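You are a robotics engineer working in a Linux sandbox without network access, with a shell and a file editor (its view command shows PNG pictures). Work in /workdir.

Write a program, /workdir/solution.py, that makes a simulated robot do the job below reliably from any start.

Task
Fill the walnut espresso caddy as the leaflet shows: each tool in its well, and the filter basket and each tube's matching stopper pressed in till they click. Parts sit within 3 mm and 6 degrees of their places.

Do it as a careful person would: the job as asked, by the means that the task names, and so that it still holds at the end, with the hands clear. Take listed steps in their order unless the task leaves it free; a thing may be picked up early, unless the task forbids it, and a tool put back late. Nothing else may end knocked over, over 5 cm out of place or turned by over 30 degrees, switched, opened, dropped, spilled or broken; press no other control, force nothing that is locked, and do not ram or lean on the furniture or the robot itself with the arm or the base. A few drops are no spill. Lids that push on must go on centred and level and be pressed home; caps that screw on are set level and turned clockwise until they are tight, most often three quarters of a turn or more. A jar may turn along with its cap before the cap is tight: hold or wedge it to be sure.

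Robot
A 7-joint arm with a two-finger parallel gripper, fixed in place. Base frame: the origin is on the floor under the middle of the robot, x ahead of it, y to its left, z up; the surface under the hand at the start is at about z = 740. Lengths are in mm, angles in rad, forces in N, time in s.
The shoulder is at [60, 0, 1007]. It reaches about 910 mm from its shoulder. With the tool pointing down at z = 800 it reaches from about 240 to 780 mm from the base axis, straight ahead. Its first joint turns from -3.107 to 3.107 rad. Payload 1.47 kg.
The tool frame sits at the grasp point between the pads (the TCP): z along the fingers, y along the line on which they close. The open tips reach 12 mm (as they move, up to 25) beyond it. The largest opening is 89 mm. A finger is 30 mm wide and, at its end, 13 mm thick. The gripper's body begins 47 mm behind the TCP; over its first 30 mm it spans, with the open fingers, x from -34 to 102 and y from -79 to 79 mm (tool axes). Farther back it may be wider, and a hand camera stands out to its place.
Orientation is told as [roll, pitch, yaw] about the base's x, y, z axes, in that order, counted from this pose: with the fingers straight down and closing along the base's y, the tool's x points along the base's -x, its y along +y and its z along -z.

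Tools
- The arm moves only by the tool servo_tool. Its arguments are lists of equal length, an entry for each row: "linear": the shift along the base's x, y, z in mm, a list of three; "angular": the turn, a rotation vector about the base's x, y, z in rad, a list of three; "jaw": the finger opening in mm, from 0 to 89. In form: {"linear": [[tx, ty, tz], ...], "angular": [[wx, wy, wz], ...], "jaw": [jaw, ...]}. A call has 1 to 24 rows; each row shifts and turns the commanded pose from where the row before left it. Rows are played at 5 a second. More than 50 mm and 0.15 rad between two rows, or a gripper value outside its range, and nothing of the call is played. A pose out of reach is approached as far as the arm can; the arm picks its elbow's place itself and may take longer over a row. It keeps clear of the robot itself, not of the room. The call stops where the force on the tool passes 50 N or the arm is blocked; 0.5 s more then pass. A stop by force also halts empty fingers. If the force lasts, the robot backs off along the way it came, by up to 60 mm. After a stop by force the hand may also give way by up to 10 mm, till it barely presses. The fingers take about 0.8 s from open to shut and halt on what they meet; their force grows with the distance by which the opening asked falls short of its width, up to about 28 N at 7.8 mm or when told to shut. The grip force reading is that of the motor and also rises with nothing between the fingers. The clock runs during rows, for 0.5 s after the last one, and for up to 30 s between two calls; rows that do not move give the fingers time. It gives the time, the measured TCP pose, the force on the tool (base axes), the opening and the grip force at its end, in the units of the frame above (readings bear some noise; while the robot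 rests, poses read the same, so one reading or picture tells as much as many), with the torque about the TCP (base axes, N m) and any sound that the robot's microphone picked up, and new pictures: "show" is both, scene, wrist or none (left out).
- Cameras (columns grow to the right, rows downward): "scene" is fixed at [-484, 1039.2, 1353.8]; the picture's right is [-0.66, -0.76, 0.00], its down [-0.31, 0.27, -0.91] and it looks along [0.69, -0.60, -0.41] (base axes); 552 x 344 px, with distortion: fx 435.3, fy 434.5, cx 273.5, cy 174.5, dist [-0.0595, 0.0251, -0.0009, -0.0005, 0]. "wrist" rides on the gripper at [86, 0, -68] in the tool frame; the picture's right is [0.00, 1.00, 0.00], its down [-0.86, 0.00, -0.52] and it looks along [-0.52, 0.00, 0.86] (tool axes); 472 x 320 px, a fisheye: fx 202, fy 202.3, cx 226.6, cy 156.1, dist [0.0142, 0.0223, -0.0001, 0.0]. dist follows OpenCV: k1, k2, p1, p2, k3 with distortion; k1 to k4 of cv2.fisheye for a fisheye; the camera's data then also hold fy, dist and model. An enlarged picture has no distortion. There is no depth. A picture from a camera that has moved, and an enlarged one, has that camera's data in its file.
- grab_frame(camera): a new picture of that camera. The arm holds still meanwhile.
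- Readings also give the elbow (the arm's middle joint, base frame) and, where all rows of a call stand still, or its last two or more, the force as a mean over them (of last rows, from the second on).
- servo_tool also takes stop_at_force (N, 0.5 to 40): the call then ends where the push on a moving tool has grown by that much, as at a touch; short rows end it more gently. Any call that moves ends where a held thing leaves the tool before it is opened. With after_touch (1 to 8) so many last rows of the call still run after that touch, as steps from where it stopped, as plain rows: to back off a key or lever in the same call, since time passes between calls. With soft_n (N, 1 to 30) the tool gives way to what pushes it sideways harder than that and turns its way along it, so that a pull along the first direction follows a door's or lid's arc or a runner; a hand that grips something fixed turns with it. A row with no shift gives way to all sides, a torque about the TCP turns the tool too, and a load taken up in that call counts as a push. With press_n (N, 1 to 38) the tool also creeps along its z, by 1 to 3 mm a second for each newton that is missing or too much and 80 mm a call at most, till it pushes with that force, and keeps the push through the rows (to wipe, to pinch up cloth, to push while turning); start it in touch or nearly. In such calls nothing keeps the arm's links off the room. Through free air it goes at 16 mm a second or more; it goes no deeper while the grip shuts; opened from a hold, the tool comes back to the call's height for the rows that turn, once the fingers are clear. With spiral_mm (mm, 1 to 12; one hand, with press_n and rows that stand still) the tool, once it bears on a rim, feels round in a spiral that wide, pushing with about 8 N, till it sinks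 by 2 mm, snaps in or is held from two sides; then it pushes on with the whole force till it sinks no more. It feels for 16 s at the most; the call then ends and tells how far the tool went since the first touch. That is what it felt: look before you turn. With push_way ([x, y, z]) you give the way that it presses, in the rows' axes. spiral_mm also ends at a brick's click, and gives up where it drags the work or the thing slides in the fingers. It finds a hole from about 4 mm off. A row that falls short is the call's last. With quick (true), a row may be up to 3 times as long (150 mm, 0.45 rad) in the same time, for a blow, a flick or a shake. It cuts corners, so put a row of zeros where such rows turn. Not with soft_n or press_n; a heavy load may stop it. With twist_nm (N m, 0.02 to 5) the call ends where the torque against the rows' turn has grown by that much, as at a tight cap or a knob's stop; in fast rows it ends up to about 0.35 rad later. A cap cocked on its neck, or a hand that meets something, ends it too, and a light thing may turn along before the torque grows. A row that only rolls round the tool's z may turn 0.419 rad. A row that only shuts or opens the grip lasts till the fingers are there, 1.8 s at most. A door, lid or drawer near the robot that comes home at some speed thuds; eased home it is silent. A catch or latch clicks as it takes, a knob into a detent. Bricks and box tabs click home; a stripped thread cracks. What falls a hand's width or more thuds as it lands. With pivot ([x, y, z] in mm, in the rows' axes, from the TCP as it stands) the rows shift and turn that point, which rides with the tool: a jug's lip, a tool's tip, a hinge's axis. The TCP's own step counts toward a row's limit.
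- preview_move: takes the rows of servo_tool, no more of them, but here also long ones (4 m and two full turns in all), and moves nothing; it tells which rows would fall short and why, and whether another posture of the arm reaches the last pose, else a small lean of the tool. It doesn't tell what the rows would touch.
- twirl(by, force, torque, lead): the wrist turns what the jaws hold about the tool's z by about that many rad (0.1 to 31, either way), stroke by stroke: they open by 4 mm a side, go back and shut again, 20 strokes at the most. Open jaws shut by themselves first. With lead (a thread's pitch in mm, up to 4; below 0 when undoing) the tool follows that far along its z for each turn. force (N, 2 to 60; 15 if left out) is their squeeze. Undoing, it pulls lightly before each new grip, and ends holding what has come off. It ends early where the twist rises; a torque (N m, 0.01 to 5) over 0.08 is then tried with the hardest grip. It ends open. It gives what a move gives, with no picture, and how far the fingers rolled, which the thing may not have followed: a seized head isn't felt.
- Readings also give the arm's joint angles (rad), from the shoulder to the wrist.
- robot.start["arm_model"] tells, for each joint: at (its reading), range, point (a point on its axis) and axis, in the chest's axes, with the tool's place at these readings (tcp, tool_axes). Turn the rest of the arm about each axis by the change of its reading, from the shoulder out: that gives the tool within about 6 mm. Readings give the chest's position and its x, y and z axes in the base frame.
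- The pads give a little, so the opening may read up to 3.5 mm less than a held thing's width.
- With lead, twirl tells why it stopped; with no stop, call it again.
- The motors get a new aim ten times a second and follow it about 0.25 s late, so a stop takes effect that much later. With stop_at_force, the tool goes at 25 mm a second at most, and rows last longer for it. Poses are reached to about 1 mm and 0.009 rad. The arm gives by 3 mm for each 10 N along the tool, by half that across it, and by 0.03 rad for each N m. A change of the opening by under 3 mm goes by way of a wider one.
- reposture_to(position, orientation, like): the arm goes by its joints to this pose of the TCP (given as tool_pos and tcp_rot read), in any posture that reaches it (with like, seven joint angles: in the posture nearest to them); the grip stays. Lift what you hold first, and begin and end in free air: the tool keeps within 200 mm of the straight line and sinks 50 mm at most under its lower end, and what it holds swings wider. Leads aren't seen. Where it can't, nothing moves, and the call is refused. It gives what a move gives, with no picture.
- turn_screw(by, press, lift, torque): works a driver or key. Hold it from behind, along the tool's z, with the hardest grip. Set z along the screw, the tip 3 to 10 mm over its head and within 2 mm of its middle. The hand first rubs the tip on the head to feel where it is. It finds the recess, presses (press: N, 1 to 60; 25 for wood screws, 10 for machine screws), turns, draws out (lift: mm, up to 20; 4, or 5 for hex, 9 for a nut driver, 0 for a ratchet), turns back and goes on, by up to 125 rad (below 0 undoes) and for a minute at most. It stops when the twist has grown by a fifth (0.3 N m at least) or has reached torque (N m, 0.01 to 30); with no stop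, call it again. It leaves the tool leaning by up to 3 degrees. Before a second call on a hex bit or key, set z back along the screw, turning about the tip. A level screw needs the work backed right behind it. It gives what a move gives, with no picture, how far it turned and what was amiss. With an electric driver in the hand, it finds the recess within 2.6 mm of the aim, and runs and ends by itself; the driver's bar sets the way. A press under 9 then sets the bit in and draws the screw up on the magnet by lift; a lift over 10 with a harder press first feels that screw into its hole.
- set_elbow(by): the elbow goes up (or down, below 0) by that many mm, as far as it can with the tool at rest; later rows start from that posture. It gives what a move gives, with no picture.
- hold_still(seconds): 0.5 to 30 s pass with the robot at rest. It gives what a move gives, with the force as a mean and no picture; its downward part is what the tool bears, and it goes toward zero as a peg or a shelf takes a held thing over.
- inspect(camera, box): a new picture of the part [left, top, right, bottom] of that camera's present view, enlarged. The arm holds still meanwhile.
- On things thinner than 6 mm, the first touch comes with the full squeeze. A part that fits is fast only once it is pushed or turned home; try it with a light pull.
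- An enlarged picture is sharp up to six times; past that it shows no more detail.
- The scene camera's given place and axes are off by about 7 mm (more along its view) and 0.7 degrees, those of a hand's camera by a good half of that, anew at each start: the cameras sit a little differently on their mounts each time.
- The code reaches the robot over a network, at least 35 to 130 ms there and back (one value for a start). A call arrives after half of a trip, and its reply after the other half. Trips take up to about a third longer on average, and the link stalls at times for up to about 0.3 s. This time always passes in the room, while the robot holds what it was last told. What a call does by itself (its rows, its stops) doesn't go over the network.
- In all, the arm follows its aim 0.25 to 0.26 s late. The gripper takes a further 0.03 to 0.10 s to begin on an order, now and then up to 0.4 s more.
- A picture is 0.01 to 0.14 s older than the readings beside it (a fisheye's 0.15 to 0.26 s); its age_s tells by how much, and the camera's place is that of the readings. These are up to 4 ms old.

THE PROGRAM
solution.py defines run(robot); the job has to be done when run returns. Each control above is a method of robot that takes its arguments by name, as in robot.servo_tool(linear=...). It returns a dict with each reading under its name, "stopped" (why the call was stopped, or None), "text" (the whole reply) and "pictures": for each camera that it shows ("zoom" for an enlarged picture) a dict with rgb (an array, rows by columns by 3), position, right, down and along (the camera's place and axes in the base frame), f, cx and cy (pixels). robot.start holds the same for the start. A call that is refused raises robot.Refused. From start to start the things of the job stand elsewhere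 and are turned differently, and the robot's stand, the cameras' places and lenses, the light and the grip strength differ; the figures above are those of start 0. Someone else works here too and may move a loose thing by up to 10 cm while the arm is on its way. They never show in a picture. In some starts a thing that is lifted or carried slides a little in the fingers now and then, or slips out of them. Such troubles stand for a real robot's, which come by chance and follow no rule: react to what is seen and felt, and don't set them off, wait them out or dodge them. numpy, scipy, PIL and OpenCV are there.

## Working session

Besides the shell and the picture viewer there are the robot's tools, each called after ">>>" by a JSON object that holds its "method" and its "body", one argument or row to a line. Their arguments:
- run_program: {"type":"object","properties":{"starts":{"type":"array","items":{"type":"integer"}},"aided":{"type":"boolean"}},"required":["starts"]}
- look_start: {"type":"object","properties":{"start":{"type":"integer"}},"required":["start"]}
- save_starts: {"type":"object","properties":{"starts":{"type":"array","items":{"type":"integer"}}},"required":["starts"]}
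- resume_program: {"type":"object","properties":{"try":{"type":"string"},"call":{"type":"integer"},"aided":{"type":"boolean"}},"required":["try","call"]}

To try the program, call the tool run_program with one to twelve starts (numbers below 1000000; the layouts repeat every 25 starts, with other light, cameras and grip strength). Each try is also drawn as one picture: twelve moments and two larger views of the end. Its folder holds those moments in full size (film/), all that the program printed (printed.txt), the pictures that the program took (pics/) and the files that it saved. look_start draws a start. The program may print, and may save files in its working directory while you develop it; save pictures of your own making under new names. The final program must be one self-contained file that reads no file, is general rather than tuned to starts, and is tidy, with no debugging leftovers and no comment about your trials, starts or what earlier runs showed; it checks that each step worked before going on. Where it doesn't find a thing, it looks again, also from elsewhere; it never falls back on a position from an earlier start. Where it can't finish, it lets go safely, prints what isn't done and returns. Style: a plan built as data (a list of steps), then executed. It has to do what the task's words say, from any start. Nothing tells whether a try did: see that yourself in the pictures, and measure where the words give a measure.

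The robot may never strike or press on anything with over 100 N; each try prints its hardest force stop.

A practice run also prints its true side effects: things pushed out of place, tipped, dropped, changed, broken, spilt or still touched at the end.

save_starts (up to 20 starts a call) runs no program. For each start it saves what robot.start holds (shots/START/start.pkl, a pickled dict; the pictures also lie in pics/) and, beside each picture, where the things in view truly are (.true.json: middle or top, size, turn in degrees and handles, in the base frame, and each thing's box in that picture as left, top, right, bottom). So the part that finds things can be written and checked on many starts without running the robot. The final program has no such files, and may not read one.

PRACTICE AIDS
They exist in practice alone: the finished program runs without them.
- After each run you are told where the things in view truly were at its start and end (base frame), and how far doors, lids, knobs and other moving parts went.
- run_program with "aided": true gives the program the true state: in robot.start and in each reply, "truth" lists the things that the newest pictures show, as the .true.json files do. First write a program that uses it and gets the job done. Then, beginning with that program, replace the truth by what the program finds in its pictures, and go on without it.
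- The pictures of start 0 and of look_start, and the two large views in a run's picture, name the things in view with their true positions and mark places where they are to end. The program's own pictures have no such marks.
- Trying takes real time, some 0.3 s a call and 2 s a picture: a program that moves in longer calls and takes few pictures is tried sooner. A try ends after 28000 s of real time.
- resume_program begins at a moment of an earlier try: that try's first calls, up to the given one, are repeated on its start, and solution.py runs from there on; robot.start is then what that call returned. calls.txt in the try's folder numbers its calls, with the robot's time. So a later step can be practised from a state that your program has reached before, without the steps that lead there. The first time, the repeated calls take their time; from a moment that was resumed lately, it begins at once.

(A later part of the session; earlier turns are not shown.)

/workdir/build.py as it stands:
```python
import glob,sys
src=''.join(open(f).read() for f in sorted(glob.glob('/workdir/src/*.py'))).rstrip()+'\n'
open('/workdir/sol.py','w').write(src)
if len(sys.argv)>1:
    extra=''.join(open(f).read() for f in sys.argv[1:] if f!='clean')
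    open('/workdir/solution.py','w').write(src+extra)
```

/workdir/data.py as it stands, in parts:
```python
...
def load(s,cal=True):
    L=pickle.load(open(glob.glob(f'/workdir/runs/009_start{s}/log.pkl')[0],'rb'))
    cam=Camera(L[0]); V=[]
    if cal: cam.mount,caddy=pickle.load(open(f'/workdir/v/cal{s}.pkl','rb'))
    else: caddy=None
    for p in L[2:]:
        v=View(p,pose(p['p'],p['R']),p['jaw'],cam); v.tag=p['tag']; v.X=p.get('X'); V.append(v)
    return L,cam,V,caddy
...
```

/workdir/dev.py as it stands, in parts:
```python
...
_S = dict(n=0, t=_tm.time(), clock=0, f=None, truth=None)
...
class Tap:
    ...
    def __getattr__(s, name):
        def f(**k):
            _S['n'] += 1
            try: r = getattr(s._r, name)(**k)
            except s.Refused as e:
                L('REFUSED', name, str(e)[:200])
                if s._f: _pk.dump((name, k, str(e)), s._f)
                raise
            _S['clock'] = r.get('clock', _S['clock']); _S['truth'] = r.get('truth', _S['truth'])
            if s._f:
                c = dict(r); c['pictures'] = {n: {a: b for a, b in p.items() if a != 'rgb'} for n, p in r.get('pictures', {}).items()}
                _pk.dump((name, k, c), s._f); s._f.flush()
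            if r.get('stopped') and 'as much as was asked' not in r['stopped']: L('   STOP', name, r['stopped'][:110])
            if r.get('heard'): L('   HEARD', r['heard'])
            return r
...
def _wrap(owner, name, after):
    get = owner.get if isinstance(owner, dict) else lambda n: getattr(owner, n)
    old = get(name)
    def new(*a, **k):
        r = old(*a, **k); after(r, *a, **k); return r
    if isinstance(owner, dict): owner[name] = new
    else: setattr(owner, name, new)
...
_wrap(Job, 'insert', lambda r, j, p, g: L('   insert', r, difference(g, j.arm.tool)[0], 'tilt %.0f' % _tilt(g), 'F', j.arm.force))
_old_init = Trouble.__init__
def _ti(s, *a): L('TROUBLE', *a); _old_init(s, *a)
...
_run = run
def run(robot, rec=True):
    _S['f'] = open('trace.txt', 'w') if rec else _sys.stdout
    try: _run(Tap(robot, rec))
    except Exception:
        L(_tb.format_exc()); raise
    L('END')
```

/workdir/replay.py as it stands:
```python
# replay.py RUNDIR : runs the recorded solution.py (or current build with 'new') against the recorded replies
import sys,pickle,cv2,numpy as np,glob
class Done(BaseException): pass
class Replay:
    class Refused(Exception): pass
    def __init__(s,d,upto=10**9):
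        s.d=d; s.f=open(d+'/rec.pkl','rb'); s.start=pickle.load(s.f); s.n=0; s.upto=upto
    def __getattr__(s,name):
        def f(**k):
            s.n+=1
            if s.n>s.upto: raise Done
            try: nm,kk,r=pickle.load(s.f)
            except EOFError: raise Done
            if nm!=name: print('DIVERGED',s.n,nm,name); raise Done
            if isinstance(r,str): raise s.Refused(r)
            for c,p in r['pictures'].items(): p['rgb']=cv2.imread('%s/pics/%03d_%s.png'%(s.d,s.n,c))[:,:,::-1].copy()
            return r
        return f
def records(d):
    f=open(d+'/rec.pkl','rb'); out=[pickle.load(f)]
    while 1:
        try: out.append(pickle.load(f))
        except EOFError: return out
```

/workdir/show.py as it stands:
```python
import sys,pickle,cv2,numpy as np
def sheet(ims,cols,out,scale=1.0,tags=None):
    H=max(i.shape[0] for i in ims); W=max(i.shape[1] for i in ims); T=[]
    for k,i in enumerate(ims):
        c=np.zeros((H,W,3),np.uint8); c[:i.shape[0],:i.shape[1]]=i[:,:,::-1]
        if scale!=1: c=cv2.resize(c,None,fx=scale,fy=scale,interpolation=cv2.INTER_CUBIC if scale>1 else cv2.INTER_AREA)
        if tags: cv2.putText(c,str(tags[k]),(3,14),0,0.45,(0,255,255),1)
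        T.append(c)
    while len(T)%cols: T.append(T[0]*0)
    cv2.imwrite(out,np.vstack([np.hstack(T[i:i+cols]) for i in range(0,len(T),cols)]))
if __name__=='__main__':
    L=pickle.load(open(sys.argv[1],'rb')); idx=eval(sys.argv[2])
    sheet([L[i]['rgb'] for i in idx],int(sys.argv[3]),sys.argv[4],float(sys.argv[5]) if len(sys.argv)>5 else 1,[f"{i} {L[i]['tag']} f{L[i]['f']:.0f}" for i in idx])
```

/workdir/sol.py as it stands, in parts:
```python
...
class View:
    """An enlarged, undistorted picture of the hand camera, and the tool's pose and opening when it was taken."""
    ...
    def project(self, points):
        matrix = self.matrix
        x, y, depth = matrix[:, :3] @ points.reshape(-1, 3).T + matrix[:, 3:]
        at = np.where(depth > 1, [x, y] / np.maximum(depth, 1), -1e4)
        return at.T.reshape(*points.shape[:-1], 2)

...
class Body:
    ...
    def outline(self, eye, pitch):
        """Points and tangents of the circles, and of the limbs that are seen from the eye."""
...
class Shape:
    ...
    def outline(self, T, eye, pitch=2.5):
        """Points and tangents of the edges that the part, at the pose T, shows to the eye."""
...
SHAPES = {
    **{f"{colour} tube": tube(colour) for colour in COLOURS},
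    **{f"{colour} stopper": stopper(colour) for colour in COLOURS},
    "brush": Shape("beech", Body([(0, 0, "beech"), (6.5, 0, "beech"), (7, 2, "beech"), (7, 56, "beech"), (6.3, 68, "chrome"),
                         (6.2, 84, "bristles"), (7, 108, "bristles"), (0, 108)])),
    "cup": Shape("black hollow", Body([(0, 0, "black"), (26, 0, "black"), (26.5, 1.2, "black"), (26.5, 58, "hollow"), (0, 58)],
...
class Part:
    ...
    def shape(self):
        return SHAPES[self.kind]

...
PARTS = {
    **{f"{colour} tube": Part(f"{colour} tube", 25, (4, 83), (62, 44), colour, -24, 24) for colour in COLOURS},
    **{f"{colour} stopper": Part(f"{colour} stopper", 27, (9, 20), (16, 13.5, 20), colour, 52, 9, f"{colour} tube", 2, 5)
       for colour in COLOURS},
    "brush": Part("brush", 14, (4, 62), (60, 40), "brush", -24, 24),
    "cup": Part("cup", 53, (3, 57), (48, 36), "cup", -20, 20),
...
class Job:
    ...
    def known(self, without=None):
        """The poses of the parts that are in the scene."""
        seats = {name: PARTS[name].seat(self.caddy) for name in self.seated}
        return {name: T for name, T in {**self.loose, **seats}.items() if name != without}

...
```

```bash
cd /workdir; sed -n 176,262p runs/012_start7/trace.txt | cut -c1-150 | grep -v "release\|SEATED"; tail -3 runs/012_start7/trace.txt
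```

```text
 575  922 1043    caddy 2 [-0.7  0.4 -0.5] yaw -0.10 sup 0.82
 575  922 1044   recheck outer glass 2 c-0.12 e0.71 [ 0.9 -0.7 -0.7] t0.3
 583  934 1056   seek tamper 2 [-213.9  183.6  -30.8] t0.0 c0.57 e0.62 | next 71 c0.38 e0.18
 583  934 1061   plan b0 tilt 0 tight 0.2 [ 0.  0. 78.]
 588  948 1071   recheck tamper 1 c0.52 e0.59 [0.5 0.1 0.4] t0.3
 593  957 1080    held c0.39 e0.56 dmid [ 0.9 -0.3 -1.1] drot [ 0.3 -0.7  0. ] w 33.4
 598  965 1090    held c0.15 e0.59 dmid [-0.3  0.   0.5] drot [-0.   0.5 -0. ] w 33.4
 598  965 1090    caddy 1 [ 0.7 -0.6 -0.1] yaw -0.07 sup 0.81
 602  970 1095    align [-0.1  0.1 -0.4] [0.1 0.3 0.2]
 603  975 1099    insert True [-0.5  0.4 -0.3] tilt 0 F [ 0.2 -0.1  0.4]
 613  990 1113    caddy 2 [-0.3  0.5 -0.1] yaw 0.05 sup 0.84
 613  990 1114   recheck tamper 2 c0.01 e0.54 [ 0.5  1.5 -0.9] t1.4
 621 1001 1126   seek leveller 2 [-418.3   67.5  -43.3] t3.5 c0.89 e0.71 | next 47 c0.43 e0.50
 621 1001 1129   plan b0 tilt 0 tight 0.2 [ 0.   0.  42.5]
 626 1012 1136   recheck leveller 1 c0.96 e0.70 [ 0.5 -0.4 -0.1] t1.2
 631 1021 1144    held c0.95 e0.60 dmid [-0.3 -0.2 -1.8] drot [-0.1  1.9  0. ] w 57.0
 636 1032 1155    held c0.83 e0.55 dmid [-0.2 -0.  -0. ] drot [-0.2 -0.2  0. ] w 57.0
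 636 1032 1155    caddy 1 [ 0.2 -0.4  0.1] yaw 0.04 sup 0.84
 638 1035 1159    align [ 0.1 -0.2  0.1] [-0.2  0.1  0.1]
 639 1040 1163    insert True [-0.2  0.   0.3] tilt 2 F [ 0.   0.1 -2.9]
 649 1051 1175    caddy 2 [-0.7  0.5 -0.1] yaw -0.09 sup 0.78
 649 1051 1176   recheck leveller 2 c0.15 e0.62 [ 0.6  0.2 -1. ] t3.8
 657 1064 1191   seek portafilter 2 [393.6  60.4 -29.7] t5.3 c0.56 e0.61 | next 251 c0.54 e0.36
 657 1064 1194   plan b0 tilt 5 tight 0.4 [-68.   -0.   40.5]
 662 1076 1202   recheck portafilter 1 c0.68 e0.66 [-0.3  0.1 -0.2] t2.0
 667 1086 1212    held c0.35 e0.61 dmid [ 0.5 -0.  -0.2] drot [-0.3 -0.   0.1] w 22.8
 672 1095 1222    held c0.21 e0.49 dmid [ 0.  -0.  -0.4] drot [-0.3  0.2 -0.1] w 22.8
 672 1095 1222    caddy 1 [ 0.9 -0.1  0.4] yaw 0.20 sup 0.72
 681 1106 1233    align [0.5 0.4 0.2] [-0.1  0.   0.1]
 682 1109 1235    insert True [0.3 0.3 5.6] tilt 1 F [-0.2  0.5 -3.1]
 692 1122 1249    caddy 2 [-0.8  0.1 -0.6] yaw -0.16 sup 0.74
 692 1122 1250   recheck portafilter 2 c0.09 e0.60 [-0.5 -0.4 -1.9] t1.1
 700 1134 1263   seek basket 2 [334.3 -55.  -30.1] t0.3 c0.59 e0.73 | next 4 c0.56 e0.42
 700 1134 1264   plan b0 tilt 0 tight 0.2 [ 0.   0.  41.5]
 705 1144 1271   recheck basket 1 c0.81 e0.70 [0.  0.  0.1] t0.1
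 710 1152 1280    held c0.80 e0.68 dmid [-0.7 -0.2 -0.1] drot [ 0.4 -0.2  0. ] w 58.8
 715 1160 1289    held c0.81 e0.63 dmid [ 0.1 -0.1 -0.2] drot [-0.2  0.2 -0. ] w 58.8
 715 1160 1290    caddy 1 [ 0.3 -0.1  0.9] yaw -0.09 sup 0.69
 719 1165 1294    align [ 0.1  0.  -0.2] [-0.2 -0.1 -0. ]
 720 1170 1299    insert True [0.2 0.5 3.9] tilt 0 F [ 0.6 -0.5  1.2]
 730 1186 1314    caddy 2 [-0.1  0.2 -0.8] yaw 0.06 sup 0.66
 730 1186 1315   recheck basket 2 c0.14 e0.56 [0.7 0.3 0.4] t1.0
 734 1198 1326    HEARD snap
 735 1199 1328    STOP servo_tool stopped in row 4: the held thing left the tool; the commanded pose is now the measured one
 736 1201 1329 PRESSED basket
 749 1224 1350    caddy 4 [-0.1 -0.3 -0.2] yaw 0.07 sup 0.75
 749 1224 1350   recheck basket 4 c0.12 e0.41 [-0.1  0.2  0.8] t0.5
 749 1224 1351   recheck cup 4 c0.06 e0.50 [ 1.1  0.6 -0.4] t0.6
 749 1224 1351   recheck inner glass 4 c-0.27 e0.59 [-0.6  0.4  0.2] t0.5
 749 1224 1351   recheck leveller 4 c0.10 e0.56 [ 0.   0.2 -0.9] t3.2
 749 1224 1352   recheck outer glass 4 c0.09 e0.60 [ 0.   0.5 -0. ] t0.3
 749 1224 1352   recheck portafilter 4 c0.13 e0.54 [-0.2  0.5 -0.7] t0.3
 749 1224 1352   recheck red stopper 4 c0.65 e0.68 [-0.3  0.8 -0. ] t0.9
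 749 1224 1352   recheck red tube 4 c-0.49 e0.00 [0. 0. 0.] t0.0
 749 1224 1353   recheck tamper 4 c0.05 e0.53 [-1.4 -0.4 -1.1] t1.0
 749 1224 1353   recheck teal stopper 4 c0.45 e0.64 [-0.1 -0.3  0.1] t0.2
 749 1224 1353   recheck teal tube 4 c-0.38 e0.00 [ 0. -0.  0.] t0.0
 749 1224 1353   recheck yellow stopper 4 c0.42 e0.64 [-0.4 -0.1  0.1] t0.6
 749 1224 1353   recheck yellow tube 4 c-0.36 e0.00 [ 0. -0.  0.] t0.0
 757 1238 1366    caddy 2 [ 0.3  0.2 -0.3] yaw 0.07 sup 0.72
 757 1238 1366   recheck red tube 2 c-0.60 e0.00 [0. 0. 0.] t0.0
 757 1238 1367   seek red tube 2 [-124.7   43.2    4.5] t13.9 c-0.67 e0.37 | next 30 c-0.60 e0.00
 757 1238 1368   seek red tube 2 [-304.1 -140.1  -35.6] t36.3 c0.17 e0.17 | next 8 c0.16 e0.16
 793 1279 1414   recheck brush 12 c0.16 e0.53 [ 0.6 -0.3  2.8] t1.4
 793 1279 1414   recheck teal tube 12 c-0.36 e0.00 [ 0. -0.  0.] t0.0
 793 1279 1414   recheck yellow tube 12 c-0.45 e0.00 [ 0. -0.  0.] t0.0
 793 1279 1418   seek red tube 12 [-519.9 -135.4   -0.5] t109.4 c0.19 e0.07 | next 11 c0.08 e0.07
 793 1279 1419   seek teal tube 12 [-519.9 -135.4   -0.5] t109.4 c0.19 e0.07 | next 11 c0.08 e0.07
 793 1279 1420   seek yellow tube 12 [-519.9 -135.4   -0.5] t109.4 c0.19 e0.07 | next 11 c0.08 e0.07
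 793 1279 1423   seek red tube 12 [-519.9 -135.4   -0.5] t109.4 c0.19 e0.07 | next 11 c0.08 e0.07
 793 1279 1425   seek teal tube 12 [-519.9 -135.4   -0.5] t109.4 c0.19 e0.07 | next 11 c0.08 e0.07
 793 1279 1427   seek yellow tube 12 [-519.9 -135.4   -0.5] t109.4 c0.19 e0.07 | next 11 c0.08 e0.07
 793 1279 1429 TROUBLE it is not to be seen
 829 1332 1476   recheck brush 12 c0.19 e0.56 [ 0.4 -0.5  1. ] t1.6
 829 1332 1479   seek red tube 12 [-518.2 -138.7  -15.6] t106.5 c0.18 e0.06 | next 8 c0.13 e0.07
 829 1332 1480   seek teal tube 12 [-518.2 -138.7  -15.6] t106.5 c0.18 e0.06 | next 8 c0.13 e0.07
 829 1332 1482   seek yellow tube 12 [-518.2 -138.7  -15.6] t106.5 c0.18 e0.06 | next 8 c0.13 e0.07
 829 1332 1485   seek red tube 12 [-518.2 -138.7  -15.6] t106.5 c0.18 e0.06 | next 8 c0.13 e0.07
2197 3412 3783 TROUBLE it is no longer where it was
2197 3412 3783 TROUBLE it could not be seated
2199 3416 3785 END
```

```bash
cd /workdir; python3 - <<'E'
s=open('dev.py').read()
s=s.replace("_old_init = Trouble","""_wrap(Arm, 'look', lambda r, a, *x: setattr(r, 'n', _S['n']))
def _fit(kind, name, views, T, extra=None):
    _pk.dump(dict(kind=kind, name=name, views=[(v.n, v.tool, v.opening) for v in views], T=T, mount=views[0].camera.mount, white=views[0].camera.white, extra=extra), _S['fits']); _S['fits'].flush()
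_wrap(globals(), 'fit_held', lambda r, v, c, p, h: _fit('held', p.kind, [v], r.pose, h))
_wrap(globals(), 'fit_caddy', lambda r, v, c, *a, **k: _fit('caddy', 'caddy', v, r[0]))
_wrap(Job, 'recheck', lambda r, j, n, e: _fit('recheck', PARTS[n].kind, e.views, r.pose, (j.caddy, j.known()[n])))
_wrap(Job, 'seek', lambda r, j, n, e, *a, **k: r and _fit('seek', PARTS[n].kind, e.views, r[0].pose, j.caddy))
_old_init = Trouble""")
s=s.replace("    try: _run(Tap","    _S['fits'] = open('fits.pkl' if rec else robot.d + '/fits.pkl', 'wb')\n    try: _run(Tap")
s=s.replace("            _S['n'] += 1\n","            _S['n'] += 1\n            if _S['n'] > 1700: raise SystemExit('too many calls')\n")
open('dev.py','w').write(s)
s=open('replay.py').read()
s+='''
def fits(d):
    f=open(d+'/fits.pkl','rb'); out=[]
    while 1:
        try: out.append(pickle.load(f))
        except Exception: return out
def views(d,fit,sol):
    import json
    class Cam: mount=fit['mount']; white=fit['white']
    V=[]
    for n,tool,op in fit['views']:
        p=json.load(open('%s/pics/%03d_zoom.json'%(d,n))); p['rgb']=cv2.imread('%s/pics/%03d_zoom.png'%(d,n))[:,:,::-1].copy()
        v=sol.View(p,tool,op,Cam); v.rgb=p['rgb'].astype('f4'); v.n=n; V.append(v)
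    return V
if __name__=='__main__':
    import solution
    try: solution.run(Replay(sys.argv[1],int(sys.argv[2])),False)
    except Done: pass
'''
open('replay.py','w').write(s)
E
python3 build.py dev.py; time python3 replay.py runs/012_start7 750 | tail -3
```

```text
                                               ~~~~~~~~~~~~~~~~~~~~~~~~~~~~~~~~~~~~~~~~~~~~~^^^^^^^^^^
TypeError: 'NoneType' object is not subscriptable
[ WARN:0@1.340] global loadsave.cpp:275 findDecoder imread_('runs/012_start7/pics/003_zoom.png'): can't open/read file: check file path/integrity
Traceback (most recent call last):
  File "/workdir/replay.py", line 40, in <module>
    try: solution.run(Replay(sys.argv[1],int(sys.argv[2])),False)
         ~~~~~~~~~~~~^^^^^^^^^^^^^^^^^^^^^^^^^^^^^^^^^^^^^^^^^^^^
  File "/workdir/solution.py", line 1631, in run
    try: _run(Tap(robot, rec))
         ~~~~^^^^^^^^^^^^^^^^^
  File "/workdir/solution.py", line 1556, in run
    getattr(job, step[0])(*step[1:])
    ~~~~~~~~~~~~~~~~~~~~~^^^^^^^^^^^
  File "/workdir/solution.py", line 1252, in find_caddy
    caddy = spot_caddy(self.look(area[:3, 3], 750))
                       ~~~~~~~~~^^^^^^^^^^^^^^^^^^
  File "/workdir/solution.py", line 1241, in look
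    view = self.arm.look(target, radius)
  File "/workdir/solution.py", line 1596, in new
    r = old(*a, **k); after(r, *a, **k); return r
  File "/workdir/solution.py", line 907, in look
    reply = self.robot.inspect(camera="wrist", box=self.camera.box(self.tool, target, radius))
  File "/workdir/solution.py", line 1579, in f
    try: r = getattr(s._r, name)(**k)
             ~~~~~~~~~~~~~~~~~~~^^^^^
  File "/workdir/replay.py", line 16, in f
    for c,p in r['pictures'].items(): p['rgb']=cv2.imread('%s/pics/%03d_%s.png'%(s.d,s.n,c))[:,:,::-1].copy()
                                               ~~~~~~~~~~~~~~~~~~~~~~~~~~~~~~~~~~~~~~~~~~~~~^^^^^^^^^^
TypeError: 'NoneType' object is not subscriptable

real	0m2.005s
user	0m1.414s
sys	0m0.414s
```

```bash
cd /workdir; ls runs/012_start7/pics | grep png | head -12 | tr '\n' ' '; ls runs/012_start7/pics | grep -c png; ls runs/012_start7/pics | grep png | sort -n | tail -3;  grep -c inspect runs/012_start7/calls.txt; grep -n inspect runs/012_start7/calls.txt | head -8; wc -l src/*; wc -l sol.py
```

```text
000_scene.png 000_wrist.png 004_zoom.png 008_zoom.png 012_zoom.png 016_zoom.png 019_zoom.png 023_zoom.png 026_zoom.png 030_zoom.png 033_zoom.png 037_zoom.png 722
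2265_zoom.png
2266_zoom.png
2270_zoom.png
720
3:3 5.4 s inspect
6:6 14.4 s inspect
9:9 21.6 s inspect
12:12 26.2 s inspect
15:15 29.4 s inspect
18:18 33.8 s inspect
21:21 36.7 s inspect
24:24 40.3 s inspect
   86 src/a_base.py
   70 src/b_model.py
  131 src/c_view.py
   61 src/d_caddy.py
  161 src/e_shape.py
  112 src/f_colour.py
  147 src/g_fit.py
  142 src/h_arm.py
   78 src/i_room.py
  167 src/j_parts.py
  382 src/k_job.py
   25 src/l_plan.py
 1562 total
1562 sol.py
```

```bash
cd /workdir; python3 - <<'E'
s=open('replay.py').read()
s=s.replace("class Done(","""import functools
@functools.lru_cache(None)
def picmap(d):
    calls=[int(l.split()[0]) for l in open(d+'/calls.txt') if 'inspect' in l]
    return dict(zip(calls,sorted((f[:-4] for f in glob.glob(d+'/pics/*_zoom.png')),key=lambda f:int(f.split('/')[-1].split('_')[0]))))
class Done(""")
s=s.replace("cv2.imread('%s/pics/%03d_%s.png'%(s.d,s.n,c))","cv2.imread(picmap(s.d)[s.n]+'.png')")
s=s.replace("json.load(open('%s/pics/%03d_zoom.json'%(d,n)))","json.load(open(picmap(d)[n]+'.json'))").replace("cv2.imread('%s/pics/%03d_zoom.png'%(d,n))","cv2.imread(picmap(d)[n]+'.png')")
open('replay.py','w').write(s)
E
time python3 replay.py runs/012_start7 750 | tail -3 | cut -c1-150
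cat > m1.py <<'E'
import sys,sol,numpy as np,cv2
from replay import *
from show import sheet
def draw(v,shape,T,k=2,dots=True,crop=True):
    im=cv2.resize(np.clip(255*(v.rgb/255)**0.7,0,255).astype('u1'),None,fx=k,fy=k,interpolation=cv2.INTER_CUBIC)
    P,_=shape.outline(T,v.eye); U=(v.project(P)+0.5)*k-0.5
    for u in U:
        if dots and abs(u).max()<5000: cv2.circle(im,(int(round(u[0])),int(round(u[1]))),1,(0,255,0),-1)
    if crop:
        lo=np.maximum(U.min(0)-25,0).astype(int); hi=(U.max(0)+25).astype(int); im=im[lo[1]:hi[1],lo[0]:hi[0]]
    return im
if __name__=='__main__':
    d=sys.argv[1]; ims=[]
    for kind,name,i,vi in eval(sys.argv[2]):
        f=[f for f in fits(d) if f['kind']==kind and f['name']==name][i]; v=views(d,f,sol)[vi]
        im=draw(v,sol.SHAPES[name],f['T']); s=min(1.6,700/max(im.shape[:2])); ims.append(cv2.resize(im,None,fx=s,fy=s,interpolation=cv2.INTER_CUBIC))
    sheet(ims,2,'v/a.png')
E
python3 m1.py runs/012_start7 "[('held','leveller',0,0),('held','tamper',0,0),('recheck','brush',0,0),('seek','leveller',1,0)]"
```

```text
 749 1224  304   recheck teal tube 4 c-0.38 e0.00 [ 0. -0.  0.] t0.0
 749 1224  304   recheck yellow stopper 4 c0.42 e0.64 [-0.4 -0.1  0.1] t0.6
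 749 1224  305   recheck yellow tube 4 c-0.36 e0.00 [ 0. -0.  0.] t0.0
real	5m6.369s
user	5m32.083s
sys	0m18.403s
```

View /workdir/v/a.png

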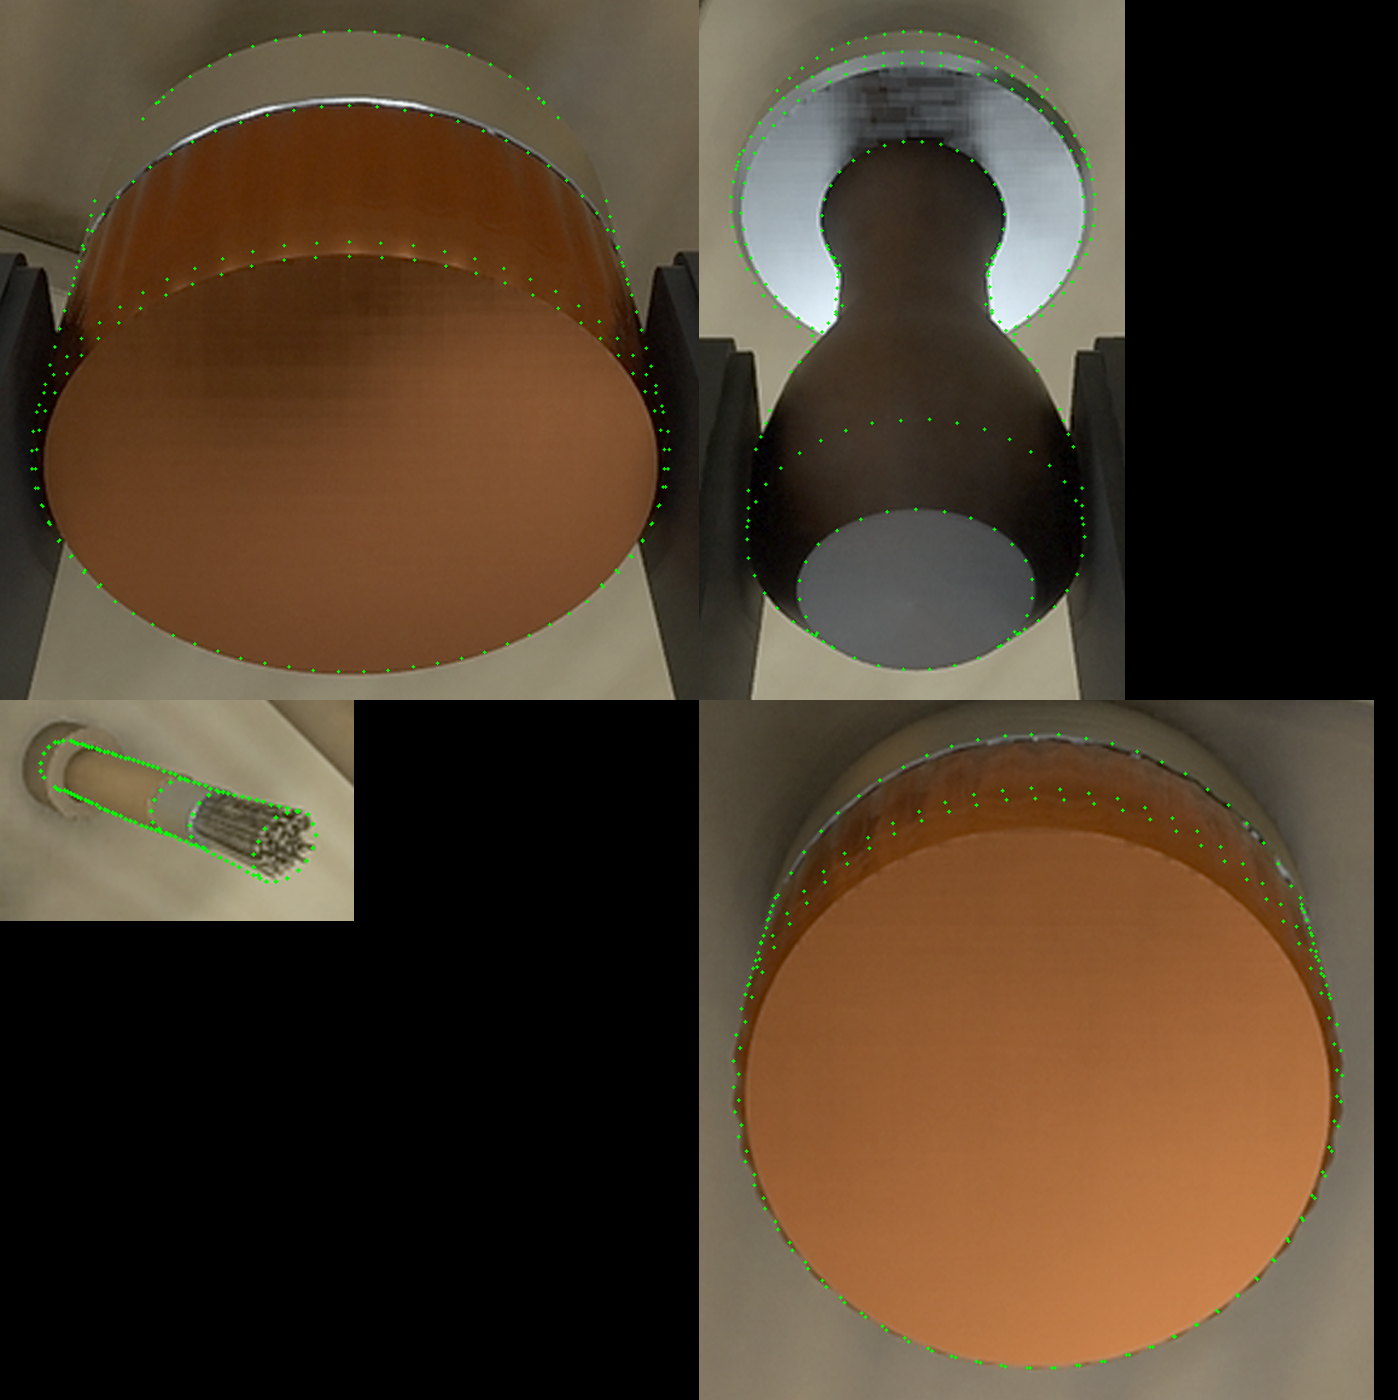

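```bash
cd /workdir; ls; wc -l src/*
```

```text
TR.pkl
build.py
data.py
dev.py
e1.py
e2.py
e2r.py
e3.py
e3r.py
e4r.py
g1.py
g2.pkl
g2.py
g3.py
g4.py
g5.py
k1.py
k2.py
k3.py
k4.py
m1.py
mont.py
ov.py
p1.py
p2.py
par.sh
pics
replay.py
runs
shots
show.py
sol.py
solution.py
src
start0
sub.py
t1.py
t10.py
t11.py
t12.py
t2.py
t3.py
t4.py
t5.py
t6.py
t7.py
t8.py
t9.py
tr.py
tr.txt
tr2.py
v
xlib.py
   86 src/a_base.py
   70 src/b_model.py
  131 src/c_view.py
   61 src/d_caddy.py
  161 src/e_shape.py
  112 src/f_colour.py
  147 src/g_fit.py
  142 src/h_arm.py
   78 src/i_room.py
  167 src/j_parts.py
  382 src/k_job.py
   25 src/l_plan.py
 1562 total
```

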